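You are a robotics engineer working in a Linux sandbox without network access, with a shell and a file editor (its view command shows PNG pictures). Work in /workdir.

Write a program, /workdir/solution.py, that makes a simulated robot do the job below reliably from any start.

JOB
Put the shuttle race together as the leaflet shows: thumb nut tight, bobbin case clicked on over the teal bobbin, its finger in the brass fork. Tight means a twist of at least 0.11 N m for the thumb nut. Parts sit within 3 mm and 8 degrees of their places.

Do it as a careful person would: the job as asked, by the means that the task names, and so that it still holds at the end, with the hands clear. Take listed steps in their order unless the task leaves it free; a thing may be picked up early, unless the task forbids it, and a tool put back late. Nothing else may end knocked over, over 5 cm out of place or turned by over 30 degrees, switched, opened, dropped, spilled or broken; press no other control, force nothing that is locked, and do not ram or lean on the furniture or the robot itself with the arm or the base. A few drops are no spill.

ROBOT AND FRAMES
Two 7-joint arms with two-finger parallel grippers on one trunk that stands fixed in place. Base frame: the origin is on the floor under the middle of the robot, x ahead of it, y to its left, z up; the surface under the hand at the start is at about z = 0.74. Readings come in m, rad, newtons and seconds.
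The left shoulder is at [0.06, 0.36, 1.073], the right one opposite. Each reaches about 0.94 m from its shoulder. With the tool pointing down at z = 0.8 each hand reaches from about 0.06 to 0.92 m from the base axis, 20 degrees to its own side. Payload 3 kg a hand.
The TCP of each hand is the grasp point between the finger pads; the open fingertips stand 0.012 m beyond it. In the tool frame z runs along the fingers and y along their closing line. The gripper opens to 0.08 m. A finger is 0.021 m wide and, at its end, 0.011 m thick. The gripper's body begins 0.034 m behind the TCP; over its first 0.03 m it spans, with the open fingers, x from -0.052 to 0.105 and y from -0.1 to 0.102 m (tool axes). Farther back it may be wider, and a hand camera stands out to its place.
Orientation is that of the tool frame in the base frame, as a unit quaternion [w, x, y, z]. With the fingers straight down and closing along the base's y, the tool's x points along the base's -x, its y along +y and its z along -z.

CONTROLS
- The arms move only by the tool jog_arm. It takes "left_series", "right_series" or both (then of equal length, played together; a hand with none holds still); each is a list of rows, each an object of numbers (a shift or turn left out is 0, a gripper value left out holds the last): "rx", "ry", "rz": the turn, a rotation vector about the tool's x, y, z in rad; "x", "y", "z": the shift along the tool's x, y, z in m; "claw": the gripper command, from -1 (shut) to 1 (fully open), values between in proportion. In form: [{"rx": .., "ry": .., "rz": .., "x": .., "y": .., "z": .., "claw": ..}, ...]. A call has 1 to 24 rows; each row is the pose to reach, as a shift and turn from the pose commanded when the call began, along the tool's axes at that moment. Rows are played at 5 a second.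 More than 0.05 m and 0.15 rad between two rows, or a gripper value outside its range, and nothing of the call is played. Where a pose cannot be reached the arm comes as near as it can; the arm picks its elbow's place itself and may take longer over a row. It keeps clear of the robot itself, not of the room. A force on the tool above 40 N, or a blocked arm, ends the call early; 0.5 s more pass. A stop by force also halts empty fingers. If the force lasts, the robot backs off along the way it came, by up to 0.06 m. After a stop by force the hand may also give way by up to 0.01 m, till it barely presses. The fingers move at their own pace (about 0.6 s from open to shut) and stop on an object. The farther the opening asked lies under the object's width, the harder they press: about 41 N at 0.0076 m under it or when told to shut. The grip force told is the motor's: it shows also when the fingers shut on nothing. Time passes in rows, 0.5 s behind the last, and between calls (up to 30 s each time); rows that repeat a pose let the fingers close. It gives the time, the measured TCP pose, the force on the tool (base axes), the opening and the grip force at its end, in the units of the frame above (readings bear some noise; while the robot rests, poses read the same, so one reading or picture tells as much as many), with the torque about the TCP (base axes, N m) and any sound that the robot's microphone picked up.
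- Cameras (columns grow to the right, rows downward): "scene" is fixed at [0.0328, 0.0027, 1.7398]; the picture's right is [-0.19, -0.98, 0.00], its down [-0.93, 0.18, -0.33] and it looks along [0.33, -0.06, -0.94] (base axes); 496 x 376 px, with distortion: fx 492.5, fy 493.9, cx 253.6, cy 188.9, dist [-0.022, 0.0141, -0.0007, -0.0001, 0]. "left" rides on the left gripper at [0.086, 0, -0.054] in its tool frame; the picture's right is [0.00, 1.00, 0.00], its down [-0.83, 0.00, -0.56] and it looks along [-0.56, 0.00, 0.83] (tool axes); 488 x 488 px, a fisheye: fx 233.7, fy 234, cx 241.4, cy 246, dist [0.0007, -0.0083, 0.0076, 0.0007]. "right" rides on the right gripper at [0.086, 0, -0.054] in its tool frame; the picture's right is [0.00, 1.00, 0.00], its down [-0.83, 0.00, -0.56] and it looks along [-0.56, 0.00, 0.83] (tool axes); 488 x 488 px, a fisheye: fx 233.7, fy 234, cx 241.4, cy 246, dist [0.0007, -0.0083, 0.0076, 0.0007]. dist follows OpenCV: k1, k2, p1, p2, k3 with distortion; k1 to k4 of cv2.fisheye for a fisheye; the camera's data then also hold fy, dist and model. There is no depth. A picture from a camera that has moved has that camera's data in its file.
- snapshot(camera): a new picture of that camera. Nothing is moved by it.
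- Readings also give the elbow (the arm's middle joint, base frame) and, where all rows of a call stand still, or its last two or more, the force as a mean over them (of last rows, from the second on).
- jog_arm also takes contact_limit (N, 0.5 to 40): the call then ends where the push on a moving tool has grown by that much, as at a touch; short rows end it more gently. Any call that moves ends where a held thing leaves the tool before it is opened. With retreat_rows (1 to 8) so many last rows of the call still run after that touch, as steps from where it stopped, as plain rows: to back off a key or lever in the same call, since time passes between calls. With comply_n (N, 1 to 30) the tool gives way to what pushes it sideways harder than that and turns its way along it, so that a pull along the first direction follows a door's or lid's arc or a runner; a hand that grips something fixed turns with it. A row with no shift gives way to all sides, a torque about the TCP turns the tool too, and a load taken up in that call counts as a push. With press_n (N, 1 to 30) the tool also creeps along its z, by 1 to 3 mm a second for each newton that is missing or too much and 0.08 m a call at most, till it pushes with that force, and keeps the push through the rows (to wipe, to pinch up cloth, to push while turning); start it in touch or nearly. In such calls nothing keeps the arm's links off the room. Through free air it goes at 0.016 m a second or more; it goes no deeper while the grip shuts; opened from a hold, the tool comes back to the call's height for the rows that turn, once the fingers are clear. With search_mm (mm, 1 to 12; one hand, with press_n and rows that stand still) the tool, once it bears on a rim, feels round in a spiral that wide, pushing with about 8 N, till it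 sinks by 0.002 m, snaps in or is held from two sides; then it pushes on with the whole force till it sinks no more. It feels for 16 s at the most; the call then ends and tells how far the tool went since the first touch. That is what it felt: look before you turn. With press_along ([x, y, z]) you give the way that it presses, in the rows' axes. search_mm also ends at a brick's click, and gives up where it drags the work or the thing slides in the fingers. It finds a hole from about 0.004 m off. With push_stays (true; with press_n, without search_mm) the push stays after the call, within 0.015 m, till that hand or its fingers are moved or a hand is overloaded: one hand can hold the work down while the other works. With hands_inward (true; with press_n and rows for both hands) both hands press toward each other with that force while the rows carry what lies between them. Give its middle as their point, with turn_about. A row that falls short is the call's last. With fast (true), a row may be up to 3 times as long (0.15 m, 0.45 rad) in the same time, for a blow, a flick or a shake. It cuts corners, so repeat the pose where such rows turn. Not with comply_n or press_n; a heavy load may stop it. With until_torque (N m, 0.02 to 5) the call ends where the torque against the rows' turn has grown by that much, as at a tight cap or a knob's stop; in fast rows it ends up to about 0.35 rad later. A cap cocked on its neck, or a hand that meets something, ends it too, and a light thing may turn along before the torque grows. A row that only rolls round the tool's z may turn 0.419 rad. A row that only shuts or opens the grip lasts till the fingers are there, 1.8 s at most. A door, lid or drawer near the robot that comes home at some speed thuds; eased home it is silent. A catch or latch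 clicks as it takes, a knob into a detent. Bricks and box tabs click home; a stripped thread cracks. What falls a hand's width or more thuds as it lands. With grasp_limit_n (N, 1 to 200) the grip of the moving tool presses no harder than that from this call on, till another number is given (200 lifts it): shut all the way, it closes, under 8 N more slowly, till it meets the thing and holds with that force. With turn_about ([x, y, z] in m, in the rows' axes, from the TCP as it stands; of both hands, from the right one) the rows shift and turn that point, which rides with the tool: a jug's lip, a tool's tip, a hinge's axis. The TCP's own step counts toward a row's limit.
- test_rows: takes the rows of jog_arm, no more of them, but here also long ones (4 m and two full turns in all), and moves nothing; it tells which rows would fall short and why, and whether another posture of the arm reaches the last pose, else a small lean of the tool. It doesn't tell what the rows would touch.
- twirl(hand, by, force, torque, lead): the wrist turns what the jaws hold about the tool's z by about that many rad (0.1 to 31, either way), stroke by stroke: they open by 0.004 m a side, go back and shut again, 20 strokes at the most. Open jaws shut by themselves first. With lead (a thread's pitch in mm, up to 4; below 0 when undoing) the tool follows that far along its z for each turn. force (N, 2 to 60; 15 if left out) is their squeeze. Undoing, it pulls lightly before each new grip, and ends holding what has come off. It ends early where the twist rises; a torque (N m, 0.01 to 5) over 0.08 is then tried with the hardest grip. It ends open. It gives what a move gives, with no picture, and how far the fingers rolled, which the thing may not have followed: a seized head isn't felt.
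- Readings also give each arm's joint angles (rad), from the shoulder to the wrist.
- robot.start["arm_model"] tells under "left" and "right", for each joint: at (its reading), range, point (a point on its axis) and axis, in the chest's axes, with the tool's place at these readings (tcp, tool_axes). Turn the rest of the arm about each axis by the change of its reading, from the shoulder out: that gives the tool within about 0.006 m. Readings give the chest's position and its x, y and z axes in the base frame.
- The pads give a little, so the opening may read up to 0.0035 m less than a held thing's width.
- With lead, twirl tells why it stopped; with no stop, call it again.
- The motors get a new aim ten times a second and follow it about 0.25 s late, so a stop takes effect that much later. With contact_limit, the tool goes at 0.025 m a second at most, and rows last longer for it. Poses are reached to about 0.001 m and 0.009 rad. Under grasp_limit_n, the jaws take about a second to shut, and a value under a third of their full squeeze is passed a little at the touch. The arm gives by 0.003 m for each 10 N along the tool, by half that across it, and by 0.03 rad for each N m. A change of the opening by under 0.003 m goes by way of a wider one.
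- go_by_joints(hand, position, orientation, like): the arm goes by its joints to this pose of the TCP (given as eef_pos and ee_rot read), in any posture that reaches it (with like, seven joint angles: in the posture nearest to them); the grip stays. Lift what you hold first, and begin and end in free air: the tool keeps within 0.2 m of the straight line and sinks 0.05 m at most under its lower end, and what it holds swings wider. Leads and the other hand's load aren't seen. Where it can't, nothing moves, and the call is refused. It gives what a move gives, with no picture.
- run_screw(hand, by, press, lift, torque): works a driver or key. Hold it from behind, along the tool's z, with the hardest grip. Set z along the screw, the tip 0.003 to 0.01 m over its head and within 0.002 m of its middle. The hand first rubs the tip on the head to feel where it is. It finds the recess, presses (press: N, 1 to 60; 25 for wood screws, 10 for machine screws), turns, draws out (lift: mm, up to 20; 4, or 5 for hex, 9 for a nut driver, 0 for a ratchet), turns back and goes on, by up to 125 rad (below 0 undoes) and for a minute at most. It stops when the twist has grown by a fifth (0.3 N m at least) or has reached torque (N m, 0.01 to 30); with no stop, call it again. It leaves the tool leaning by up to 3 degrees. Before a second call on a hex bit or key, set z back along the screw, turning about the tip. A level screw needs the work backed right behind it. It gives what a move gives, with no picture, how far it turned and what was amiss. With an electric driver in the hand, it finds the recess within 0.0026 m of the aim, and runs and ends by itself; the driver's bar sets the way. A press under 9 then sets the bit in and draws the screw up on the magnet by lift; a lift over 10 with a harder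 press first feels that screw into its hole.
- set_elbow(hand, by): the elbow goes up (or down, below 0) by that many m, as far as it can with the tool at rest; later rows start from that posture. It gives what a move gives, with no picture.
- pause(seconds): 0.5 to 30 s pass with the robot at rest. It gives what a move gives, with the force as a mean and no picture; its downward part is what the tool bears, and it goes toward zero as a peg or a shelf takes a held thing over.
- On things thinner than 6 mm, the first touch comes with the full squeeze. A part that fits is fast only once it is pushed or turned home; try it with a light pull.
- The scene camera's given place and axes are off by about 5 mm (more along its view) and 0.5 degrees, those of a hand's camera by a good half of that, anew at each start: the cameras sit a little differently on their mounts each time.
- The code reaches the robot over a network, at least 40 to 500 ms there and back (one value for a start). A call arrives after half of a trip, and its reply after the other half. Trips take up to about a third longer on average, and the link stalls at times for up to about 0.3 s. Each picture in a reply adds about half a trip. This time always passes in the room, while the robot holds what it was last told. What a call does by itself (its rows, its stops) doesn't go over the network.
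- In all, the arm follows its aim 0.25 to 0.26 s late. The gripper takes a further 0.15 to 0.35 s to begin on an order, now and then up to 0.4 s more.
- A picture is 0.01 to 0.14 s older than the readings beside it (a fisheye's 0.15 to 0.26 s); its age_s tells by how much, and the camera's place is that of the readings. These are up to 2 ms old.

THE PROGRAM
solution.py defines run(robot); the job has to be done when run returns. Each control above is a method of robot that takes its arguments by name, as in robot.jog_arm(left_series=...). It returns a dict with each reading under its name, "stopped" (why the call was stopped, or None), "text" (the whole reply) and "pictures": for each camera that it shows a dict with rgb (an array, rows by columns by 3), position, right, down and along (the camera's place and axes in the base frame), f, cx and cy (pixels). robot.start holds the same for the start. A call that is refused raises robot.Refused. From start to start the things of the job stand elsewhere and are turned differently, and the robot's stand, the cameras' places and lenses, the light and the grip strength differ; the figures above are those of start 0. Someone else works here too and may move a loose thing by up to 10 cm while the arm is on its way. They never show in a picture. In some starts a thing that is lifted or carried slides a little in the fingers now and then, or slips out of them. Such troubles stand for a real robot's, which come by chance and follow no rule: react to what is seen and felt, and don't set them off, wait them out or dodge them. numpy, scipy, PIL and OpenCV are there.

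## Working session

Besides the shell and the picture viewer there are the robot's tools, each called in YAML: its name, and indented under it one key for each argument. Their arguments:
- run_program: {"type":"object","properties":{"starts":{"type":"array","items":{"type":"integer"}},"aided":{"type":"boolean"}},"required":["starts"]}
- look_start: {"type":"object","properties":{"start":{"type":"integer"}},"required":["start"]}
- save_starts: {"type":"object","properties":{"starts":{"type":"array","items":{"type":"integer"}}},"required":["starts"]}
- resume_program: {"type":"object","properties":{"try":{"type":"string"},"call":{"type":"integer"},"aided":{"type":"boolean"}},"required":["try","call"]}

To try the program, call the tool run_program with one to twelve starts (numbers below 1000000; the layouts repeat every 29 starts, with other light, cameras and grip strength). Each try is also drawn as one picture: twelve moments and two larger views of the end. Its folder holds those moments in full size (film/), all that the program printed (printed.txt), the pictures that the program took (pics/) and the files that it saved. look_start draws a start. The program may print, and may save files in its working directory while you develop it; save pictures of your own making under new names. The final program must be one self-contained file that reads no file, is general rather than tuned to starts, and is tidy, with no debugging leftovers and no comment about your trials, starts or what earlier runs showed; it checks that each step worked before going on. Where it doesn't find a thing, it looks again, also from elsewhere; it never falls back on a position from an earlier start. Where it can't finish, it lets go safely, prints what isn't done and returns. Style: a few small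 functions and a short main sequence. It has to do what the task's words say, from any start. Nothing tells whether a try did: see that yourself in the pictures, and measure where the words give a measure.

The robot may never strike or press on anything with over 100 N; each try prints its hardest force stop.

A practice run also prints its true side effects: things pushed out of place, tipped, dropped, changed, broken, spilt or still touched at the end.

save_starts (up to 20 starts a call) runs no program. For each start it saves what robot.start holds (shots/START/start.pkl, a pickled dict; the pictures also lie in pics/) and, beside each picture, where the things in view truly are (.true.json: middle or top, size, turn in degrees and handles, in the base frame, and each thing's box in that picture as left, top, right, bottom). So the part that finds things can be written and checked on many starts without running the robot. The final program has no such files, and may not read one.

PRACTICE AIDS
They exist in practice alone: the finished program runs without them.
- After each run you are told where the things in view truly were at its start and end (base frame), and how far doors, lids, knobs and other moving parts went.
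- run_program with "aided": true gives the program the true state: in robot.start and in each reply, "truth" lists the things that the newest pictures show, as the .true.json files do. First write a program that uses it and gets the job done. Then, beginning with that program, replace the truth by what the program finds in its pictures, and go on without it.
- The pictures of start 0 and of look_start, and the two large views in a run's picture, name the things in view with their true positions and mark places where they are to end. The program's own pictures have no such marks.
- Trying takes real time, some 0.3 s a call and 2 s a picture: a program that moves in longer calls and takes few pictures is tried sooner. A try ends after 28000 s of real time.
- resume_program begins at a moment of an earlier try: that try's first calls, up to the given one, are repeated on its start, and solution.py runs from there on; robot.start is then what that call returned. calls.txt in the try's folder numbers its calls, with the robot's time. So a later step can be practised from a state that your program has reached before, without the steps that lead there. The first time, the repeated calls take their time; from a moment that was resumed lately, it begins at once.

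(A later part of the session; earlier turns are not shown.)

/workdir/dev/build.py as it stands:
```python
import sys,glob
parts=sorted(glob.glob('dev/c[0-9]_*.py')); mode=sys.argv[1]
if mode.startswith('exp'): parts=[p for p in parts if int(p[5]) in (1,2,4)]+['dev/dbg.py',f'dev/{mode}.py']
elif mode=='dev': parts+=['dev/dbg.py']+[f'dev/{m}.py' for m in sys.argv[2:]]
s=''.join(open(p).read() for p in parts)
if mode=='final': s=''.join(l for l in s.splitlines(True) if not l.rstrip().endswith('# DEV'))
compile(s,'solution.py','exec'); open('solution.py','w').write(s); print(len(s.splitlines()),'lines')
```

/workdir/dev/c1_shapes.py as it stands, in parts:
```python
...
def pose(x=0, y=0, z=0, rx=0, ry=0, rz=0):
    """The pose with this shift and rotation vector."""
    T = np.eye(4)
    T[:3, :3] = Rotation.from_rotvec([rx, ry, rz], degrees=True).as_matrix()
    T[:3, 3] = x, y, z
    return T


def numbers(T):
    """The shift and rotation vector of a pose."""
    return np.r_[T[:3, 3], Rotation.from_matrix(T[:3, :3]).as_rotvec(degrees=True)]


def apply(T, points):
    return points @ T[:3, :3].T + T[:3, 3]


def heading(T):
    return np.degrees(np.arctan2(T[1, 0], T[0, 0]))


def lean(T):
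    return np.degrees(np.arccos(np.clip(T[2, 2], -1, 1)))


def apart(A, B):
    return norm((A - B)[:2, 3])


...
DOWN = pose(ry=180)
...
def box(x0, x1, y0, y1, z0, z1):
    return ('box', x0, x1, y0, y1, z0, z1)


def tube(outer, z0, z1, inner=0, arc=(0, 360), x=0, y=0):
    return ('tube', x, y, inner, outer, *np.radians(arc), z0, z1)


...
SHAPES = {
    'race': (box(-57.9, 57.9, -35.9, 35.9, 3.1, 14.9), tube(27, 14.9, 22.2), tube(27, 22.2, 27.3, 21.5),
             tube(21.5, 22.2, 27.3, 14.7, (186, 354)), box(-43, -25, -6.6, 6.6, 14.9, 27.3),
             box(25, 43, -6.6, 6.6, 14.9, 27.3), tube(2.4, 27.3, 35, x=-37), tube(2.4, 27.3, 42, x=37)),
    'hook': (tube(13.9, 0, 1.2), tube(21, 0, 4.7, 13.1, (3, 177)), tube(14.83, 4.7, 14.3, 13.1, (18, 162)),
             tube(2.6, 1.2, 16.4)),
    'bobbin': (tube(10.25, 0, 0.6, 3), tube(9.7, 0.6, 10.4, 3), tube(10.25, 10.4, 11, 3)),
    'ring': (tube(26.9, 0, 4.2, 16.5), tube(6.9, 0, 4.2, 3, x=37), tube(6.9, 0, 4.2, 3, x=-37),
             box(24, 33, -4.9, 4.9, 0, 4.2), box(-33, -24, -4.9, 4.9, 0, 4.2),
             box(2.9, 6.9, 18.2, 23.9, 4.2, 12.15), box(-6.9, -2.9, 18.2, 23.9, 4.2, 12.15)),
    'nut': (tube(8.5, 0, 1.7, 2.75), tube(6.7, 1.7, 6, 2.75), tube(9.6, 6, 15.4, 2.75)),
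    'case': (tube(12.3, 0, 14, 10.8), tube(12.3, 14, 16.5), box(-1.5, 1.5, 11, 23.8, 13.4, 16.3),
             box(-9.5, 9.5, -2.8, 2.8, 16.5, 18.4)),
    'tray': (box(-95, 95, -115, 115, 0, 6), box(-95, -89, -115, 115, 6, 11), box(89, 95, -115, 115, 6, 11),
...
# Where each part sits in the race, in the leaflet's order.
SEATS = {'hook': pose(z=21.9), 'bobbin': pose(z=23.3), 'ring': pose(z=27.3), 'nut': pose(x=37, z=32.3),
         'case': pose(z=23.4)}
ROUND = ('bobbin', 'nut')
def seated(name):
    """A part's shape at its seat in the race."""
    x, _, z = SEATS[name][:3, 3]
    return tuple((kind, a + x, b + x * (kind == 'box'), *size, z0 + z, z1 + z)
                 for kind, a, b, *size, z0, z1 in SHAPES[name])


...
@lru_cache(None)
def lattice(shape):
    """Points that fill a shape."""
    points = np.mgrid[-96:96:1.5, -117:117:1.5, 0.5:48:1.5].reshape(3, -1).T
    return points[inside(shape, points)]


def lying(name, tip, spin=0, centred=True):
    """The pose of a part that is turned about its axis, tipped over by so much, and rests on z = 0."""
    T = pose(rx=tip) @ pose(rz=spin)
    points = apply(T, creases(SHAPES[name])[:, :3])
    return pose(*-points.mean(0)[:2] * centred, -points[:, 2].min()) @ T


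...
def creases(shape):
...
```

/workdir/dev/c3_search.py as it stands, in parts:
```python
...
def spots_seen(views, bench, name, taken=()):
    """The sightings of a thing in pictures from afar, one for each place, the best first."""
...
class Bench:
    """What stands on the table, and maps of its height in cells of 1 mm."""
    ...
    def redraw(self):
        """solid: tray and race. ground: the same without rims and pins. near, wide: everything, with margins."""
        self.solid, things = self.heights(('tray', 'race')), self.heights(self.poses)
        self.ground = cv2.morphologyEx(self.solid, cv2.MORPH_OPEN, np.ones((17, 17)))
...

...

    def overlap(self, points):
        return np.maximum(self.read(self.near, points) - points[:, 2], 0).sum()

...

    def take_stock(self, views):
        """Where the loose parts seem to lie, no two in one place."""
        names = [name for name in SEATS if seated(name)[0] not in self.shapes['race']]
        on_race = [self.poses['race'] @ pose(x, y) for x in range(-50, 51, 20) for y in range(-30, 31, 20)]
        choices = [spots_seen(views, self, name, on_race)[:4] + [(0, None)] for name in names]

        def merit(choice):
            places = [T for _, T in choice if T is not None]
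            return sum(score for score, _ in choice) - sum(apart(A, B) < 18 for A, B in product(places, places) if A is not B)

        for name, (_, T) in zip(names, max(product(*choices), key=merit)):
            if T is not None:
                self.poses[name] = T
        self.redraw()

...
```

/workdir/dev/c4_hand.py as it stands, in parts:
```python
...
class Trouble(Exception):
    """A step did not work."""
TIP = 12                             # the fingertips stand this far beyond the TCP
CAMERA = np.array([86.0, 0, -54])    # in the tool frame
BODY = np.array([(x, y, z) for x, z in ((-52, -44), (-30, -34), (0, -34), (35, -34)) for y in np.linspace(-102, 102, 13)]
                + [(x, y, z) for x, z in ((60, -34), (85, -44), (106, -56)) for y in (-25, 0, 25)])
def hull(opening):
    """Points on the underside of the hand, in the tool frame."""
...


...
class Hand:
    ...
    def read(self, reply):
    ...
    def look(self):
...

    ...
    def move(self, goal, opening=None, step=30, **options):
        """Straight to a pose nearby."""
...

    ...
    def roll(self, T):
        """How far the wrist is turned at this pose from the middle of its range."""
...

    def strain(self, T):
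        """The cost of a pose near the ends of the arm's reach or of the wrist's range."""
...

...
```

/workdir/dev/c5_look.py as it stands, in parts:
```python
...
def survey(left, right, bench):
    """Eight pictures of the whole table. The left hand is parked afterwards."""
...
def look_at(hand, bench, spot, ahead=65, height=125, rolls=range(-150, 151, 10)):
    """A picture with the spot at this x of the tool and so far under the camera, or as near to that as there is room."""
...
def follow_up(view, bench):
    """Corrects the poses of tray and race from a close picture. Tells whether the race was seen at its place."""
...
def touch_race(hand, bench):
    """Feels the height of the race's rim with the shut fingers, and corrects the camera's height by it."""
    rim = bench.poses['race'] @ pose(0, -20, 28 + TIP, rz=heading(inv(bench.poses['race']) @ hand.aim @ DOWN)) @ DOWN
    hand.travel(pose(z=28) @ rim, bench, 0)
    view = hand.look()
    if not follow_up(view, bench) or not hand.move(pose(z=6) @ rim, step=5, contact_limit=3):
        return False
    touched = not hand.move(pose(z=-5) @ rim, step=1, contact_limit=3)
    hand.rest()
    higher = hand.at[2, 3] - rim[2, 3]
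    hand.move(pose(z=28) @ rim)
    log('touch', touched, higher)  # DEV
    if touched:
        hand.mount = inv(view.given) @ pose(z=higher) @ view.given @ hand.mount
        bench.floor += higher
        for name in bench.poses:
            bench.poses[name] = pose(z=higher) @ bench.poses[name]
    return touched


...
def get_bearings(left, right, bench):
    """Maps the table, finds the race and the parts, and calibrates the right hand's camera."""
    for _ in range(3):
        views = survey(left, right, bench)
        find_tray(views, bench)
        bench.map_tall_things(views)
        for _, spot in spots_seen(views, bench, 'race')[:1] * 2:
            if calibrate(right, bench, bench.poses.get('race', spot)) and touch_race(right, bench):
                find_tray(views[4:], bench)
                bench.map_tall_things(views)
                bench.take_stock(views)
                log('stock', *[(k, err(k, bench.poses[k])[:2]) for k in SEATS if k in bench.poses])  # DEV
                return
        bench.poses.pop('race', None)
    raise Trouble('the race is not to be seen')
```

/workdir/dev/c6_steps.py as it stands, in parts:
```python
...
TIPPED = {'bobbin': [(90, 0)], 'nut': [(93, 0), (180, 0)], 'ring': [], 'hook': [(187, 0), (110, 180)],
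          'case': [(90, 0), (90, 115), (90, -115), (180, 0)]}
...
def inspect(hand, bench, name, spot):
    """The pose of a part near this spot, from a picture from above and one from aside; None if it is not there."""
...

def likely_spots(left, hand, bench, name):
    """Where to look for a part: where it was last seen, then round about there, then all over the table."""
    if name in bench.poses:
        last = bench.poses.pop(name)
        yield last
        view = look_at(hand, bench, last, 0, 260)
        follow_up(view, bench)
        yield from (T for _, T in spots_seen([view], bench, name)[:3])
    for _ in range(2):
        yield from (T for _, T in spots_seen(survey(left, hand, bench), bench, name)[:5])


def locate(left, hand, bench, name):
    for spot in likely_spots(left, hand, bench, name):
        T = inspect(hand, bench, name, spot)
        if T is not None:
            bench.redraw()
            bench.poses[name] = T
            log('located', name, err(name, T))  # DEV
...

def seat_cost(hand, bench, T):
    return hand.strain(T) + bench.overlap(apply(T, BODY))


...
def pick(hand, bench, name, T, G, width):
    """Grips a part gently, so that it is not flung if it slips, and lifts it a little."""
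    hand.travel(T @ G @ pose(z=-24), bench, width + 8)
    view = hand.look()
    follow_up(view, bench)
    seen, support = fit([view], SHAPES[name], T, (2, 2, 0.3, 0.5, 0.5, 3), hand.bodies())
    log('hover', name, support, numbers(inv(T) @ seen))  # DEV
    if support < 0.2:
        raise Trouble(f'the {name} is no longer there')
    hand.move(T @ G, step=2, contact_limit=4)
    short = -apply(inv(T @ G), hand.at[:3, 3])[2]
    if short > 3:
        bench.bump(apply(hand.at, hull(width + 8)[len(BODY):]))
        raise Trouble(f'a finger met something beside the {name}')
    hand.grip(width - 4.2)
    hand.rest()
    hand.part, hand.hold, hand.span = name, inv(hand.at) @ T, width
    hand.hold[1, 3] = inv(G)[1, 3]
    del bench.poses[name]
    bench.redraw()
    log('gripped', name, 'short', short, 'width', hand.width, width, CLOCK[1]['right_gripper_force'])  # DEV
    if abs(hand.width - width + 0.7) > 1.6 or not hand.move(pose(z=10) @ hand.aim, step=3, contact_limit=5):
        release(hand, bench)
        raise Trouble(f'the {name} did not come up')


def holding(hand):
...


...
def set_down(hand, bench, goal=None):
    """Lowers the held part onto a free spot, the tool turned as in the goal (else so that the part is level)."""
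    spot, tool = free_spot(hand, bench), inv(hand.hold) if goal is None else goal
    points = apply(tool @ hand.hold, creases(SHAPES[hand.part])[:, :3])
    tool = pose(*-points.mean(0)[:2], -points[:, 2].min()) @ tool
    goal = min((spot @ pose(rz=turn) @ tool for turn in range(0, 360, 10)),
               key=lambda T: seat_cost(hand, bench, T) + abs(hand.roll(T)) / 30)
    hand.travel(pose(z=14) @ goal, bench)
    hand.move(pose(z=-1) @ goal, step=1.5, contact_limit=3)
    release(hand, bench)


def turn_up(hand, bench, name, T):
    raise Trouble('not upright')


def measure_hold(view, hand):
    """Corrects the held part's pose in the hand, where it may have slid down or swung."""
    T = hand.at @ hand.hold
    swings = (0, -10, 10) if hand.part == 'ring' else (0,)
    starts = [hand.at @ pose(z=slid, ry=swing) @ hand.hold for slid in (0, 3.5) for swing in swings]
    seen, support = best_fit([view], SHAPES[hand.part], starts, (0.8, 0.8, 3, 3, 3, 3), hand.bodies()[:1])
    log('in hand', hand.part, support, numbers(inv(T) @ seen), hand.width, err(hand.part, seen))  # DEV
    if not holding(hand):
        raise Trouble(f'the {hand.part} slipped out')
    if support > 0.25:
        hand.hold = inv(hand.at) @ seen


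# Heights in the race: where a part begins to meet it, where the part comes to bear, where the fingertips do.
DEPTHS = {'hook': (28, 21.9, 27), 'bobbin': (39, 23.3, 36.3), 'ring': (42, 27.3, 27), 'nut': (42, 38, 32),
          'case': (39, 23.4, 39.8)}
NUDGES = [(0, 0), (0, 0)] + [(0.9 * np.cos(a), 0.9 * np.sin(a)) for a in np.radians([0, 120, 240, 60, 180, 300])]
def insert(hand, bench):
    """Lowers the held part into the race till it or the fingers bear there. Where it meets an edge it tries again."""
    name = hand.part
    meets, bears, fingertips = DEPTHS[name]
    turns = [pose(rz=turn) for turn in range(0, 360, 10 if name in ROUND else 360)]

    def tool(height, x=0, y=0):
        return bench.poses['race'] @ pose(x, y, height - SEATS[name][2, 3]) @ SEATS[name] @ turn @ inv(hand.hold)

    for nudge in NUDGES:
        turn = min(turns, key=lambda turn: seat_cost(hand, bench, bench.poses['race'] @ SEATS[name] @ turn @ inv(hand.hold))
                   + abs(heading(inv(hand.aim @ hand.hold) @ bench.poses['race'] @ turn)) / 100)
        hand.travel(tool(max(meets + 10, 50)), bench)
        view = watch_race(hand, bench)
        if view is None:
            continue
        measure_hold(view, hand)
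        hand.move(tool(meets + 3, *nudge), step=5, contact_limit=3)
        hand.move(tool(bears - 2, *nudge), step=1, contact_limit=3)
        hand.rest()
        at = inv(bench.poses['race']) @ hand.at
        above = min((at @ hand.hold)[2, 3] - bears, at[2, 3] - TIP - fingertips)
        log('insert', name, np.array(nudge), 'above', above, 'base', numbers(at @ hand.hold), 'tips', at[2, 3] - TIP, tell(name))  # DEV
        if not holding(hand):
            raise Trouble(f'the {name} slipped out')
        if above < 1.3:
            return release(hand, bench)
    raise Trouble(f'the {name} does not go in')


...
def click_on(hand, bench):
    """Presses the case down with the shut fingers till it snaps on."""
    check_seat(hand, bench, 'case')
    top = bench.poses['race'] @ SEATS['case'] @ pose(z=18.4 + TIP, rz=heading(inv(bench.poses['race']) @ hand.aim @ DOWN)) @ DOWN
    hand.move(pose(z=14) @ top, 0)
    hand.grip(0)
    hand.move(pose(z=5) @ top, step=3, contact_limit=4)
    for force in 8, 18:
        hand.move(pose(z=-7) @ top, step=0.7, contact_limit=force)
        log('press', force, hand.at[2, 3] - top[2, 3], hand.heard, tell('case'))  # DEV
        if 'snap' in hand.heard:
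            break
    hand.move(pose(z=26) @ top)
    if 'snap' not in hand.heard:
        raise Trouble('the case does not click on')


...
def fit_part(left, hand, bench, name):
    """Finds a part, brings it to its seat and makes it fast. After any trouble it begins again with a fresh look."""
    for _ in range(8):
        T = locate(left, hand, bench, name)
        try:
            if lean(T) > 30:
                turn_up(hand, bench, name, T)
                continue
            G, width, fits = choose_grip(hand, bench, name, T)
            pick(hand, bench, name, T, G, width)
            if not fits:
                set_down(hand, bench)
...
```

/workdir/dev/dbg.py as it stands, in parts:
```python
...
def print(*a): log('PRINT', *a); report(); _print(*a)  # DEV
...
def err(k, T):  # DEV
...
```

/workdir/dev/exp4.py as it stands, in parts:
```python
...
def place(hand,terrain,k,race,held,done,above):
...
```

```bash
cd /workdir && python3 - <<'E'
def sub(f,*pairs):
    s=open(f).read()
    for a,b in pairs:
        assert s.count(a)==1,(f,a,s.count(a))
        s=s.replace(a,b)
    open(f,'w').write(s)
open('dev/ed.py','w').write('''def sub(f,*pairs):
    f='dev/'+f if '/' not in f else f
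    import glob; f=glob.glob(f+'*')[0]
    s=open(f).read()
    for a,b in pairs:
        assert s.count(a)==1,(f,a,s.count(a))
        s=s.replace(a,b)
    open(f,'w').write(s)
''')
sub('dev/c1_shapes.py',
("""(tube(13.9, 0, 1.2), tube(21, 0, 4.7, 13.1, (3, 177)), tube(14.83, 4.7, 14.3, 13.1, (18, 162)),
             tube(2.6, 1.2, 16.4)),""","""(tube(13.8, 0, 1.7), tube(21, 0, 5.1, 13.05, (3, 177)), tube(14.85, 5.1, 14.7, 13.05, (18, 162)),
             tube(2.7, 1.7, 16.5)),"""),
("(tube(10.25, 0, 0.6, 3), tube(9.7, 0.6, 10.4, 3), tube(10.25, 10.4, 11, 3))","(tube(10.25, 0, 0.6, 3), tube(9.6, 0.6, 10.8, 3), tube(10.25, 10.8, 11.4, 3))"),
("""(tube(26.9, 0, 4.2, 16.5), tube(6.9, 0, 4.2, 3, x=37), tube(6.9, 0, 4.2, 3, x=-37),
             box(24, 33, -4.9, 4.9, 0, 4.2), box(-33, -24, -4.9, 4.9, 0, 4.2),
             box(2.9, 6.9, 18.2, 23.9, 4.2, 12.15), box(-6.9, -2.9, 18.2, 23.9, 4.2, 12.15)),""",
"""(tube(26.9, 0, 4.5, 16.5), tube(6.85, 0, 4.5, 3, x=37), tube(6.85, 0, 4.5, 3, x=-37),
             box(24, 33, -4.8, 4.8, 0, 4.5), box(-33, -24, -4.8, 4.8, 0, 4.5),
             box(2.9, 6.9, 18.2, 23.9, 4.5, 12.4), box(-6.9, -2.9, 18.2, 23.9, 4.5, 12.4)),"""),
("tube(9.6, 6, 15.4, 2.75)","tube(9.7, 6, 15.6, 2.75)"),
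("""tube(12.3, 14, 16.5), box(-1.5, 1.5, 11, 23.8, 13.4, 16.3),
             box(-9.5, 9.5, -2.8, 2.8, 16.5, 18.4)),""","""tube(12.3, 14, 16.7), box(-1.6, 1.6, 11, 23.9, 13.4, 16.4),
             box(-9.4, 9.4, -2.7, 2.7, 16.7, 18.5)),"""),
("""{'hook': pose(z=21.9), 'bobbin': pose(z=23.3), 'ring': pose(z=27.3), 'nut': pose(x=37, z=32.3),
         'case': pose(z=23.4)}""","""{'hook': pose(z=22), 'bobbin': pose(z=23.7), 'ring': pose(z=28), 'nut': pose(x=37, z=32.5),
         'case': pose(z=23.7)}"""),
('''def lattice(shape):
    """Points that fill a shape."""
    points = np.mgrid[-96:96:1.5, -117:117:1.5, 0.5:48:1.5].reshape(3, -1).T
''','''def lattice(shape, step=1.5):
    """Points that fill a shape."""
    low, high = creases(shape)[:, :3].min(0) + 0.2, creases(shape)[:, :3].max(0)
    points = np.mgrid[tuple(slice(a, b, step) for a, b in zip(low, high))].reshape(3, -1).T
'''))
sub('dev/c3_search.py',
("""    def overlap(self, points):
        return np.maximum(self.read(self.near, points) - points[:, 2], 0).sum()""",
"""    def overlap(self, points, wide=False):
        return np.maximum(self.read(self.wide if wide else self.near, points) - points[:, 2], 0).sum()"""),
('''    def take_stock(self, views):
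        """Where the loose parts seem to lie, no two in one place."""
        names = [name for name in SEATS if seated(name)[0] not in self.shapes['race']]
        on_race = [self.poses['race'] @ pose(x, y) for x in range(-50, 51, 20) for y in range(-30, 31, 20)]
        choices = [spots_seen(views, self, name, on_race)[:4] + [(0, None)] for name in names]
''','''    def take_stock(self, views, race):
        """Where the loose parts seem to lie, no two in one place."""
        on_race = [race @ pose(x, y) for x in range(-50, 51, 20) for y in range(-30, 31, 20)]
        self.spots = {name: spots_seen(views, self, name, on_race)[:4] for name in SEATS}
        choices = [spots + [(0, None)] for spots in self.spots.values()]
'''),
("zip(names, max(product(*choices), key=merit))","zip(SEATS, max(product(*choices), key=merit))"))
sub('dev/c4_hand.py',
("for x, z in ((-52, -44), (-30, -34), (0, -34), (35, -34)) for y","for x, z in ((-52, -80), (-52, -44), (-30, -34), (0, -34), (35, -34))\n                 for y"))
sub('dev/c5_look.py',("bench.take_stock(views)","bench.take_stock(views, spot)"))
sub('dev/c6_steps.py',
('''def likely_spots(left, hand, bench, name):
    """Where to look for a part: where it was last seen, then round about there, then all over the table."""
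    if name in bench.poses:
        last = bench.poses.pop(name)
        yield last
        view = look_at(hand, bench, last, 0, 260)
        follow_up(view, bench)
        yield from (T for _, T in spots_seen([view], bench, name)[:3])
    for _ in range(2):
        yield from (T for _, T in spots_seen(survey(left, hand, bench), bench, name)[:5])


def locate(left, hand, bench, name):
    for spot in likely_spots(left, hand, bench, name):
        T = inspect(hand, bench, name, spot)
        if T is not None:
            bench.redraw()
''','''def likely_spots(left, hand, bench, name, last):
    """Where to look for a part: where it was last seen, round about there, where else it seemed to be, anywhere."""
    tried = []
    if last is not None:
        yield last
        view = look_at(hand, bench, last, 0, 260)
        follow_up(view, bench)
        tried = [last] + [T for _, T in spots_seen([view], bench, name, [last])[:2]]
        yield from tried[1:]
    yield from (T for _, T in bench.spots[name] if all(apart(T, other) > 18 for other in tried))
    for _ in range(2):
        yield from (T for _, T in spots_seen(survey(left, hand, bench), bench, name)[:5])


def locate(left, hand, bench, name):
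    last = bench.poses.pop(name, None)
    for spot in likely_spots(left, hand, bench, name, last):
        T = inspect(hand, bench, name, spot)
        if T is not None:
            for mistaken in [other for other in SEATS if other in bench.poses and apart(bench.poses[other], T) < 14]:
                bench.poses[mistaken] = T if last is None else last
            bench.redraw()
'''),
("""def seat_cost(hand, bench, T):
    return hand.strain(T) + bench.overlap(apply(T, BODY))""","""def seat_cost(hand, bench, T, wide=False):
    return hand.strain(T) + bench.overlap(apply(T, BODY), wide)"""),
("""    log('gripped', name,""","""    hand.skew = np.clip(hand.hold - seen_in_hand(hand.look(), hand), -1.3, 1.3)[:3, 3] * [1, 0, 1]
    log('gripped', name,"""),
("""    points = apply(tool @ hand.hold, creases(SHAPES[hand.part])[:, :3])
    tool = pose(*-points.mean(0)[:2], -points[:, 2].min()) @ tool
    goal = min((spot @ pose(rz=turn) @ tool for turn in range(0, 360, 10)),
               key=lambda T: seat_cost(hand, bench, T) + abs(hand.roll(T)) / 30)
""","""    points = apply(tool @ hand.hold, creases(SHAPES[hand.part])[:, :3])
    tool = pose(*-points.mean(0)[:2], -min(*points[:, 2], *apply(tool, hull(hand.span))[:, 2] - 1.5)) @ tool
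    goal = min((spot @ pose(rz=turn) @ tool for turn in range(0, 360, 10)),
               key=lambda T: seat_cost(hand, bench, T, wide=True) + abs(hand.roll(T)) / 30)
"""),
('''def turn_up(hand, bench, name, T):
    raise Trouble('not upright')


def measure_hold(view, hand):
    """Corrects the held part's pose in the hand, where it may have slid down or swung."""
    T = hand.at @ hand.hold
''','''def purchase(points, tool):
    """Where the pads would close on these points: the tool's pose, the width, and a cost if they would bear badly."""
    x, y, z = apply(inv(tool), points).T
    between, on_pad = y[(abs(x) < 12) & (z < TIP + 1.5)], (abs(x) < 8.5) & (abs(z - 2) < 8.5)
    sides = [np.c_[x, z][on_pad & (abs(y - end) < 0.9)] for end in (between.min(initial=99), between.max(initial=-99))]
    if min(map(len, sides)) == 0:
        return tool, 0, np.inf
    cost = 80 / min(map(len, sides)) ** 0.5 + norm(sides[0].mean(0) - sides[1].mean(0))
    return tool @ pose(y=(between.min() + between.max()) / 2), np.ptp(between) + 0.4, cost


def upturns(hand, bench, name, T):
    """Ways to grip a tipped part and tilt the tool so that it comes up: cost, grip, width and the tool's last tilt."""
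    points, tilts = apply(T, lattice(SHAPES[name], 0.7)), (-28, -14, 0, 18, 36, 52)
    fallen, ground = np.degrees(np.arctan2(T[1, 2], T[0, 2])), points[:, 2].min()
    for turn, first, x, lift in product(range(0, 360, 180 if lean(T) < 160 else 30), tilts, range(-12, 13, 3), (1.5, 4, 8)):
        tool = pose(*points.mean(0)[:2], rz=fallen + turn) @ pose(x) @ DOWN @ pose(ry=first)
        tool, width, cost = purchase(points, pose(z=ground + lift - apply(tool, hull(0))[:, 2].min()) @ tool)
        last = min((DOWN @ pose(ry=tilt) for tilt in tilts), key=lambda last: lean(last @ inv(tool) @ T))
        drop = apply(last @ inv(tool), points[::7])[:, 2].min() - apply(last, hull(0))[:, 2].min()
        cost += lean(last @ inv(tool) @ T) / 4 + max(drop, 0) + seat_cost(hand, bench, tool, wide=True)
        yield cost + bench.overlap(apply(tool, hull(width + 8))), inv(T) @ tool, width, last


def turn_up(hand, bench, name, T):
    """Turns a tipped part as far towards upright as the wrist can, and sets it down."""
    cost, G, width, last = min(upturns(hand, bench, name, T), key=lambda way: way[0])
    log('turn up', name, cost, numbers(G), width, lean(last @ inv(G)), 'tilts', lean(T @ G @ DOWN), lean(last @ DOWN))  # DEV
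    pick(hand, bench, name, T, G, width)
    set_down(hand, bench, last)


def seen_in_hand(view, hand):
    """The held part's pose in the hand as a picture shows it, where it may have slid down or swung."""
    T = hand.at @ hand.hold  # DEV
'''),
("""    log('in hand', hand.part, support, numbers(inv(T) @ seen), hand.width, err(hand.part, seen))  # DEV
    if not holding(hand):
        raise Trouble(f'the {hand.part} slipped out')
    if support > 0.25:
        hand.hold = inv(hand.at) @ seen
""","""    log('in hand', hand.part, support, hand.at[:3, :3].T @ (seen - T)[:3, 3], numbers(inv(T) @ seen)[3:], hand.width, err(hand.part, seen))  # DEV
    return inv(hand.at) @ seen if support > 0.25 else hand.hold
"""),
("""{'hook': (28, 21.9, 27), 'bobbin': (39, 23.3, 36.3), 'ring': (42, 27.3, 27), 'nut': (42, 38, 32),
          'case': (39, 23.4, 39.8)}""","""{'hook': (29, 22, 28), 'bobbin': (40, 23.6, 37), 'ring': (43, 28, 28), 'nut': (43, 38.5, 32.5),
          'case': (40, 23.6, 40.5)}"""),
("""        measure_hold(view, hand)
""","""        if not holding(hand):
            raise Trouble(f'the {name} slipped out')
        hand.hold = pose(*hand.skew) @ seen_in_hand(view, hand)
"""),
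("max(meets + 10, 50)","max(meets + 10, 51)"),
("rz=heading(inv(bench.poses['race']) @ hand.aim @ DOWN)) @ DOWN\n    hand.move(pose(z=14)","rz=heading(inv(bench.poses['race']) @ hand.aim @ DOWN)) @ DOWN\n    hand.move(pose(z=14)"),
("pose(z=18.4 + TIP","pose(z=18 + TIP"),
("for _ in range(8):\n        T = locate","for _ in range(10):\n        T = locate"))
E
cat > dev/t16.py <<'E'
from t import *
log=lambda *a:None
class Hd(Hand):
    def __init__(s): s.shoulder=np.array([60,-360])
h=Hd(); b=Bench()
for name in TIPPED:
    for way in TIPPED[name]:
        T=pose(500,-100,740,rz=20)@lying(name,*way); t0=time.time()
        W=sorted(upturns(h,b,name,T),key=lambda w:w[0])
        for cost,G,width,last in W[:2]:
            tool=T@G; P=apply(last@inv(G),lattice(SHAPES[name]))
            print(name,way,round(cost,1),'tcp in part',G[:3,3],'z',round(tool[2,3]-740,1),'w',round(width,1),'tilts',round(lean(tool@DOWN)),round(lean(last@DOWN)),'left',round(lean(last@inv(G))),'drop',round(P[:,2].min()-apply(last,hull(0))[:,2].min(),1),round(time.time()-t0,1))
E
python3 dev/t16.py
```

```text
bobbin (90, 0) 12.2 tcp in part [-0.24  6.75 11.8 ] z 17.0 w 20.0 tilts 28 52 left 10 drop 0.9 1.1
bobbin (90, 0) 13.0 tcp in part [-0.24  6.75 14.8 ] z 17.0 w 20.0 tilts 28 52 left 10 drop -2.0 1.1
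nut (93, 0) 9.1 tcp in part [-0.04  7.27 14.52] z 17.0 w 19.3 tilts 28 52 left 13 drop -2.1 1.0
nut (93, 0) 9.2 tcp in part [-0.04  7.25 14.52] z 17.0 w 19.3 tilts 52 28 left 13 drop -2.1 1.0
nut (180, 0) 33.3 tcp in part [-0.04 -3.02 -1.17] z 16.8 w 19.3 tilts 52 28 left 100 drop 1.1 6.4
nut (180, 0) 33.5 tcp in part [-0.04  2.98 -1.17] z 16.8 w 19.3 tilts 52 28 left 100 drop 0.2 6.4
hook (187, 0) 33.1 tcp in part [-0.12 -2.58  0.03] z 17.0 w 41.7 tilts 52 28 left 93 drop -8.4 7.1
hook (187, 0) 33.1 tcp in part [-0.12  0.39 -0.33] z 17.0 w 41.7 tilts 52 28 left 93 drop -5.5 7.1
hook (110, 180) 17.3 tcp in part [-0.12  1.53  8.  ] z 17.3 w 41.7 tilts 28 52 left 30 drop -1.2 1.2
hook (110, 180) 17.3 tcp in part [-0.12 -0.82  7.15] z 19.8 w 41.7 tilts 28 52 left 30 drop -1.6 1.2
case (90, 0) 7.5 tcp in part [-0.18  4.7  14.46] z 17.0 w 24.2 tilts 28 52 left 10 drop -1.7 1.2
case (90, 0) 7.8 tcp in part [-0.18  4.68 14.46] z 17.0 w 24.2 tilts 52 28 left 10 drop -1.7 1.2
case (90, 115) 12.9 tcp in part [ 6.6  -3.03  8.46] z 19.5 w 24.8 tilts 52 28 left 10 drop 3.8 1.2
case (90, 115) 13.0 tcp in part [10.25 -4.66 14.46] z 23.5 w 25.0 tilts 52 28 left 10 drop -2.8 1.2
case (90, -115) 12.9 tcp in part [-10.    -4.58  11.46] z 23.3 w 24.6 tilts 52 28 left 10 drop 0.2 1.2
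case (90, -115) 14.9 tcp in part [-6.45 -2.72  8.46] z 19.3 w 25.0 tilts 52 28 left 10 drop 3.9 1.2
case (180, 0) 29.8 tcp in part [-0.18 -2.15  1.63] z 16.9 w 24.2 tilts 52 28 left 100 drop -11.3 6.7
case (180, 0) 29.8 tcp in part [-0.18 -2.15  1.61] z 16.9 w 24.2 tilts 28 52 left 100 drop -11.3 6.7
```

```bash
cd /workdir && sed -i 's/np.ptp(between) + 0.4, cost/np.ptp(between) + 0.7, cost/' dev/c6_steps.py && python3 dev/build.py dev
```

```text
1136 lines
```

run_program:
  starts: [87,90,91,93,94,95,99,100,101,106,110,115]
  aided: true

```text
start 87: the program ran to its end; ended at 478 s after 252 calls; force stops 0; side effects: none; picture: runs/030_start87/film.png
truly, at the start (base frame, m): shuttle race middle [0.485, 0.091, 0.761], turned 89.0 degrees; shuttle hook middle [0.309, -0.269, 0.749], turned -90.0 degrees; teal bobbin middle [0.332, -0.028, 0.746], turned 93.0 degrees; race ring middle [0.453, -0.161, 0.757], turned 71.0 degrees; thumb nut middle [0.317, -0.113, 0.748], turned -129.0 degrees; bobbin case middle [0.373, -0.096, 0.749], turned -127.0 degrees; yellow t-shirt middle [0.656, 0.3, 0.777]; leaflet middle [0.683, -0.118, 0.873], turned -90.0 degrees; shuttle parts tray middle [0.424, -0.268, 0.747], turned -88.0 degrees; green long-sleeved top middle [0.653, -0.503, 0.769]
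truly, at the end (base frame, m): shuttle race middle [0.484, 0.092, 0.761], turned 89.0 degrees; shuttle hook middle [0.481, 0.092, 0.771], turned 89.0 degrees; teal bobbin middle [0.484, 0.091, 0.77], turned 88.0 degrees; race ring middle [0.485, 0.091, 0.774], turned 89.0 degrees; thumb nut middle [0.485, 0.129, 0.781], turned -146.0 degrees; bobbin case middle [0.373, -0.096, 0.749], turned -127.0 degrees; yellow t-shirt middle [0.656, 0.3, 0.777]; leaflet middle [0.683, -0.118, 0.873], turned -90.0 degrees
Trying again: row 1 steps farther than a row can; nothing moved.
Gave up: the hand did not get where it was sent. Not fitted: nut, case.

start 90: the program ran to its end; ended at 990 s after 458 calls; force stops 0; side effects: none; picture: runs/030_start90/film.png
truly, at the start (base frame, m): shuttle race middle [0.457, -0.014, 0.761], turned 140.0 degrees; shuttle hook middle [0.493, -0.248, 0.755], turned 127.0 degrees; teal bobbin middle [0.627, -0.11, 0.746], turned 4.0 degrees; race ring middle [0.614, -0.208, 0.755], turned -104.0 degrees; thumb nut middle [0.581, -0.002, 0.748], turned 7.0 degrees; bobbin case middle [0.669, -0.352, 0.749], turned -171.0 degrees; yellow t-shirt middle [0.756, 0.299, 0.777]; shuttle parts tray middle [0.515, -0.274, 0.747], turned -85.0 degrees; leaflet middle [0.817, -0.07, 0.873], turned -83.0 degrees
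truly, at the end (base frame, m): shuttle race middle [0.532, -0.04, 0.761], turned 140.0 degrees; shuttle hook middle [0.53, -0.042, 0.771], turned 142.0 degrees; race ring middle [0.532, -0.039, 0.774], turned 139.0 degrees; thumb nut middle [0.504, -0.016, 0.781], turned -6.0 degrees; bobbin case middle [0.529, -0.044, 0.773], turned 139.0 degrees; leaflet middle [0.817, -0.07, 0.873], turned -83.0 degrees; shuttle parts tray middle [0.515, -0.274, 0.747], turned -85.0 degrees; yellow t-shirt middle [0.756, 0.299, 0.777]
Trying again: the ring did not come up.
Trying again: stopped in row 3 (right hand): the held thing left the tool; the commanded pose is now the measured one.
Trying again: the case does not sit right.
The shuttle race is together.

start 91: the program ran to its end; ended at 92 s after 40 calls; force stops 0; side effects: none; picture: runs/030_start91/film.png
truly, at the start (base frame, m): shuttle race middle [0.468, 0.323, 0.761], turned 174.0 degrees; shuttle hook middle [0.395, -0.196, 0.749], turned -32.0 degrees; teal bobbin middle [0.421, 0.135, 0.746], turned 168.0 degrees; race ring middle [0.524, 0.004, 0.759], turned 166.0 degrees; thumb nut middle [0.507, 0.135, 0.748], turned 0.0 degrees; bobbin case middle [0.592, 0.092, 0.749], turned -14.0 degrees; shuttle parts tray middle [0.44, -0.04, 0.747], turned -92.0 degrees; leaflet middle [0.766, 0.082, 0.873], turned -81.0 degrees; yellow t-shirt middle [0.706, 0.5, 0.777]
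truly, at the end (base frame, m): shuttle race middle [0.468, 0.323, 0.761], turned 174.0 degrees; shuttle hook middle [0.395, -0.196, 0.749], turned -32.0 degrees; teal bobbin middle [0.421, 0.135, 0.746], turned 168.0 degrees; race ring middle [0.524, 0.004, 0.759], turned 166.0 degrees; thumb nut middle [0.507, 0.135, 0.748], turned 0.0 degrees; bobbin case middle [0.592, 0.092, 0.749], turned -14.0 degrees; yellow t-shirt middle [0.706, 0.5, 0.777]; leaflet middle [0.766, 0.082, 0.873], turned -81.0 degrees; shuttle parts tray middle [0.44, -0.04, 0.747], turned -92.0 degrees
Gave up: the hand did not get where it was sent. Not fitted: hook, bobbin, ring, nut, case.

start 93: the program ran to its end; ended at 492 s after 287 calls; force stops 0; side effects: none; picture: runs/030_start93/film.png
truly, at the start (base frame, m): shuttle race middle [0.406, 0.001, 0.761], turned -71.0 degrees; shuttle hook middle [0.465, -0.435, 0.749], turned -26.0 degrees; teal bobbin middle [0.59, -0.042, 0.746], turned -72.0 degrees; race ring middle [0.533, -0.245, 0.76], turned -46.0 degrees; thumb nut middle [0.497, -0.07, 0.748], turned -176.0 degrees; bobbin case middle [0.495, -0.112, 0.75], turned -5.0 degrees; yellow t-shirt middle [0.706, 0.299, 0.777]; shuttle parts tray middle [0.475, -0.26, 0.747], turned -90.0 degrees; leaflet middle [0.756, -0.115, 0.873], turned -92.0 degrees; green long-sleeved top middle [0.703, -0.503, 0.769]
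truly, at the end (base frame, m): shuttle race middle [0.406, 0.001, 0.761], turned -71.0 degrees; shuttle hook middle [0.41, 0.002, 0.771], turned -73.0 degrees; teal bobbin middle [0.407, 0.001, 0.77], turned -74.0 degrees; race ring middle [0.533, -0.245, 0.76], turned -46.0 degrees; thumb nut middle [0.497, -0.07, 0.748], turned -176.0 degrees; bobbin case middle [0.495, -0.112, 0.75], turned -5.0 degrees; shuttle parts tray middle [0.475, -0.26, 0.747], turned -90.0 degrees; leaflet middle [0.756, -0.115, 0.873], turned -92.0 degrees; green long-sleeved top middle [0.703, -0.503, 0.769]
Trying again: stopped in row 7 (right hand): the held thing left the tool; the commanded pose is now the measured one.
Trying again: stopped in row 8 (right hand): the held thing left the tool; the commanded pose is now the measured one.
Gave up: the ring is not to be seen. Not fitted: ring, nut, case.

start 94: the program ran to its end; ended at 261 s after 121 calls; force stops 0; side effects: none; picture: runs/030_start94/film.png
truly, at the start (base frame, m): shuttle race middle [0.478, 0.239, 0.761], turned 109.0 degrees; shuttle hook middle [0.47, 0.119, 0.749], turned -49.0 degrees; teal bobbin middle [0.483, -0.115, 0.752], turned 154.0 degrees; race ring middle [0.638, -0.125, 0.753], turned -70.0 degrees; thumb nut middle [0.384, -0.073, 0.748], turned 179.0 degrees; bobbin case middle [0.624, 0.131, 0.749], turned 94.0 degrees; green long-sleeved top middle [0.753, -0.303, 0.769]; shuttle parts tray middle [0.525, -0.06, 0.747], turned -90.0 degrees; leaflet middle [0.815, 0.062, 0.873], turned -85.0 degrees; yellow t-shirt middle [0.756, 0.499, 0.777]
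truly, at the end (base frame, m): shuttle race middle [0.478, 0.239, 0.761], turned 109.0 degrees; shuttle hook middle [0.476, 0.238, 0.771], turned 106.0 degrees; teal bobbin middle [0.483, -0.115, 0.752], turned 154.0 degrees; race ring middle [0.638, -0.125, 0.753], turned -70.0 degrees; thumb nut middle [0.377, -0.136, 0.748], turned 140.0 degrees; bobbin case middle [0.624, 0.131, 0.749], turned 94.0 degrees; leaflet middle [0.815, 0.062, 0.873], turned -85.0 degrees; shuttle parts tray middle [0.525, -0.06, 0.747], turned -90.0 degrees; yellow t-shirt middle [0.756, 0.499, 0.777]
Gave up: the hand did not get where it was sent. Not fitted: bobbin, ring, nut, case.

start 95: the program ran to its end; ended at 662 s after 343 calls; force stops 0; side effects: none; picture: runs/030_start95/film.png
truly, at the start (base frame, m): shuttle race middle [0.479, 0.08, 0.761], turned 104.0 degrees; shuttle hook middle [0.543, -0.03, 0.749], turned -175.0 degrees; teal bobbin middle [0.369, 0.131, 0.746], turned -142.0 degrees; race ring middle [0.308, -0.036, 0.746], turned 100.0 degrees; thumb nut middle [0.48, -0.366, 0.748], turned 73.0 degrees; bobbin case middle [0.29, -0.272, 0.749], turned 49.0 degrees; yellow t-shirt middle [0.656, 0.35, 0.777]; leaflet middle [0.709, -0.073, 0.873], turned -91.0 degrees; green long-sleeved top middle [0.653, -0.453, 0.769]; shuttle parts tray middle [0.425, -0.21, 0.747], turned -90.0 degrees
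truly, at the end (base frame, m): shuttle race middle [0.438, 0.126, 0.761], turned 101.0 degrees; shuttle hook middle [0.434, 0.125, 0.771], turned 98.0 degrees; teal bobbin middle [0.437, 0.126, 0.77], turned -159.0 degrees; race ring middle [0.438, 0.126, 0.774], turned 100.0 degrees; thumb nut middle [0.431, 0.162, 0.781], turned 35.0 degrees; bobbin case middle [0.29, -0.272, 0.749], turned 49.0 degrees; yellow t-shirt middle [0.656, 0.35, 0.777]; leaflet middle [0.709, -0.073, 0.873], turned -91.0 degrees
Trying again: the bobbin does not go in.
Trying again: row 1 steps farther than a row can; nothing moved.
Gave up: the hand did not get where it was sent. Not fitted: nut, case.

start 99: the program ran to its end; ended at 81 s after 39 calls; force stops 0; side effects: none; picture: runs/030_start99/film.png
truly, at the start (base frame, m): shuttle race middle [0.632, 0.179, 0.761], turned 46.0 degrees; shuttle hook middle [0.705, -0.28, 0.749], turned -151.0 degrees; teal bobbin middle [0.493, 0.031, 0.746], turned 96.0 degrees; race ring middle [0.77, -0.013, 0.746], turned 92.0 degrees; thumb nut middle [0.516, -0.164, 0.748], turned -161.0 degrees; bobbin case middle [0.608, -0.293, 0.749], turned 98.0 degrees; shuttle parts tray middle [0.664, -0.088, 0.747], turned -67.0 degrees; green long-sleeved top middle [0.853, -0.353, 0.769]; yellow t-shirt middle [0.856, 0.449, 0.777]
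truly, at the end (base frame, m): shuttle race middle [0.671, 0.112, 0.761], turned 41.0 degrees; shuttle hook middle [0.705, -0.28, 0.749], turned -151.0 degrees; teal bobbin middle [0.493, 0.031, 0.746], turned 96.0 degrees; race ring middle [0.77, -0.013, 0.746], turned 92.0 degrees; thumb nut middle [0.516, -0.164, 0.748], turned -161.0 degrees; bobbin case middle [0.608, -0.293, 0.749], turned 98.0 degrees; leaflet middle [0.923, 0.09, 0.873], turned -89.0 degrees; shuttle parts tray middle [0.664, -0.088, 0.747], turned -67.0 degrees; yellow t-shirt middle [0.856, 0.449, 0.777]
Gave up: the hand did not get where it was sent. Not fitted: hook, bobbin, ring, nut, case.

start 100: the program ran to its end; ended at 680 s after 357 calls; force stops 0; side effects: none; picture: runs/030_start100/film.png
truly, at the start (base frame, m): shuttle race middle [0.574, 0.116, 0.761], turned -81.0 degrees; shuttle hook middle [0.352, -0.352, 0.749], turned 121.0 degrees; teal bobbin middle [0.549, -0.307, 0.752], turned -119.0 degrees; race ring middle [0.348, -0.075, 0.746], turned -8.0 degrees; thumb nut middle [0.611, -0.288, 0.748], turned 179.0 degrees; bobbin case middle [0.464, -0.26, 0.755], turned -131.0 degrees; shuttle parts tray middle [0.475, -0.21, 0.747], turned -90.0 degrees; green long-sleeved top middle [0.703, -0.453, 0.769]; leaflet middle [0.745, -0.079, 0.873], turned -90.0 degrees
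truly, at the end (base frame, m): shuttle race middle [0.574, 0.116, 0.761], turned -81.0 degrees; shuttle hook middle [0.578, 0.118, 0.771], turned -78.0 degrees; teal bobbin middle [0.575, 0.117, 0.77], turned -121.0 degrees; race ring middle [0.575, 0.117, 0.774], turned -81.0 degrees; thumb nut middle [0.58, 0.08, 0.781], turned 160.0 degrees; bobbin case middle [0.58, 0.119, 0.775], turned -72.0 degrees; yellow t-shirt middle [0.706, 0.349, 0.777]
Trying again: the case does not sit right.
Gave up: the hand did not get where it was sent. Not fitted: case.

start 101: the program ran to its end; ended at 95 s after 39 calls; force stops 0; side effects: none; picture: runs/030_start101/film.png
truly, at the start (base frame, m): shuttle race middle [0.375, 0.329, 0.761], turned 95.0 degrees; shuttle hook middle [0.412, -0.094, 0.755], turned -143.0 degrees; teal bobbin middle [0.309, 0.238, 0.746], turned 66.0 degrees; race ring middle [0.348, 0.197, 0.746], turned -4.0 degrees; thumb nut middle [0.507, -0.187, 0.748], turned 143.0 degrees; bobbin case middle [0.286, -0.047, 0.749], turned -164.0 degrees; shuttle parts tray middle [0.425, -0.06, 0.747], turned -90.0 degrees; leaflet middle [0.664, 0.124, 0.873], turned -83.0 degrees; yellow t-shirt middle [0.656, 0.499, 0.777]; green long-sleeved top middle [0.653, -0.303, 0.769]
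truly, at the end (base frame, m): shuttle race middle [0.375, 0.329, 0.761], turned 95.0 degrees; shuttle hook middle [0.412, -0.094, 0.755], turned -143.0 degrees; teal bobbin middle [0.309, 0.238, 0.746], turned 66.0 degrees; race ring middle [0.348, 0.197, 0.746], turned -4.0 degrees; thumb nut middle [0.507, -0.187, 0.748], turned 143.0 degrees; bobbin case middle [0.286, -0.047, 0.749], turned -164.0 degrees; yellow t-shirt middle [0.656, 0.499, 0.777]; leaflet middle [0.664, 0.124, 0.873], turned -83.0 degrees
Gave up: the hand did not get where it was sent. Not fitted: hook, bobbin, ring, nut, case.

start 106: the program ran to its end; ended at 998 s after 475 calls; force stops 1, the hardest at 40 N; side effects: none; picture: runs/030_start106/film.png
truly, at the start (base frame, m): shuttle race middle [0.406, 0.115, 0.761], turned -95.0 degrees; shuttle hook middle [0.318, 0.058, 0.749], turned 52.0 degrees; teal bobbin middle [0.368, -0.363, 0.746], turned 31.0 degrees; race ring middle [0.264, -0.216, 0.746], turned 65.0 degrees; thumb nut middle [0.552, -0.149, 0.748], turned -68.0 degrees; bobbin case middle [0.364, -0.235, 0.755], turned 73.0 degrees; shuttle parts tray middle [0.4, -0.203, 0.747], turned -94.0 degrees; yellow t-shirt middle [0.656, 0.35, 0.777]; green long-sleeved top middle [0.653, -0.453, 0.769]; leaflet middle [0.716, -0.087, 0.873], turned -95.0 degrees
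truly, at the end (base frame, m): shuttle race middle [0.419, 0.193, 0.761], turned -92.0 degrees; shuttle hook middle [0.423, 0.193, 0.771], turned -91.0 degrees; race ring middle [0.42, 0.193, 0.774], turned -92.0 degrees; thumb nut middle [0.418, 0.156, 0.781], turned -93.0 degrees; bobbin case middle [0.425, 0.193, 0.773], turned -93.0 degrees; yellow t-shirt middle [0.656, 0.35, 0.777]; leaflet middle [0.716, -0.087, 0.873], turned -95.0 degrees
Trying again: the case does not sit right.
The shuttle race is together.

start 110: the program ran to its end; ended at 643 s after 391 calls; force stops 0; side effects: none; picture: runs/030_start110/film.png
truly, at the start (base frame, m): shuttle race middle [0.486, 0.189, 0.761], turned -21.0 degrees; shuttle hook middle [0.299, -0.08, 0.749], turned -156.0 degrees; teal bobbin middle [0.357, -0.178, 0.752], turned -179.0 degrees; race ring middle [0.462, -0.015, 0.759], turned 41.0 degrees; thumb nut middle [0.55, -0.183, 0.748], turned -45.0 degrees; bobbin case middle [0.291, 0.0, 0.749], turned -111.0 degrees; yellow t-shirt middle [0.656, 0.449, 0.777]; shuttle parts tray middle [0.425, -0.11, 0.747], turned -90.0 degrees; leaflet middle [0.721, 0.021, 0.873], turned -79.0 degrees; green long-sleeved top middle [0.653, -0.353, 0.769]
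truly, at the end (base frame, m): shuttle race middle [0.486, 0.189, 0.761], turned -22.0 degrees; shuttle hook middle [0.487, 0.192, 0.771], turned -19.0 degrees; teal bobbin middle [0.486, 0.189, 0.77], turned 179.0 degrees; race ring middle [0.486, 0.189, 0.774], turned -22.0 degrees; thumb nut middle [0.52, 0.175, 0.781], turned -69.0 degrees; bobbin case middle [0.291, 0.0, 0.749], turned -111.0 degrees; yellow t-shirt middle [0.656, 0.449, 0.777]; leaflet middle [0.721, 0.021, 0.873], turned -79.0 degrees
Trying again: the hook does not go in.
Trying again: row 1 steps farther than a row can; nothing moved.
Gave up: the hand did not get where it was sent. Not fitted: nut, case.

start 115: the program ran to its end; ended at 88 s after 41 calls; force stops 0; side effects: none; picture: runs/030_start115/film.png
truly, at the start (base frame, m): shuttle race middle [0.471, 0.304, 0.761], turned 179.0 degrees; shuttle hook middle [0.5, 0.1, 0.749], turned 177.0 degrees; teal bobbin middle [0.402, 0.21, 0.746], turned 91.0 degrees; race ring middle [0.342, 0.021, 0.757], turned 57.0 degrees; thumb nut middle [0.346, 0.139, 0.748], turned 64.0 degrees; bobbin case middle [0.36, -0.143, 0.755], turned -38.0 degrees; yellow t-shirt middle [0.656, 0.499, 0.777]; leaflet middle [0.709, 0.088, 0.873], turned -92.0 degrees; shuttle parts tray middle [0.425, -0.06, 0.747], turned -90.0 degrees
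truly, at the end (base frame, m): shuttle race middle [0.471, 0.304, 0.761], turned 179.0 degrees; shuttle hook middle [0.5, 0.1, 0.749], turned 177.0 degrees; teal bobbin middle [0.402, 0.21, 0.746], turned 91.0 degrees; race ring middle [0.342, 0.021, 0.757], turned 57.0 degrees; thumb nut middle [0.346, 0.139, 0.748], turned 64.0 degrees; bobbin case middle [0.36, -0.143, 0.755], turned -38.0 degrees; yellow t-shirt middle [0.656, 0.499, 0.777]; leaflet middle [0.709, 0.088, 0.873], turned -92.0 degrees; shuttle parts tray middle [0.425, -0.06, 0.747], turned -90.0 degrees
Gave up: the hand did not get where it was sent. Not fitted: hook, bobbin, ring, nut, case.
```

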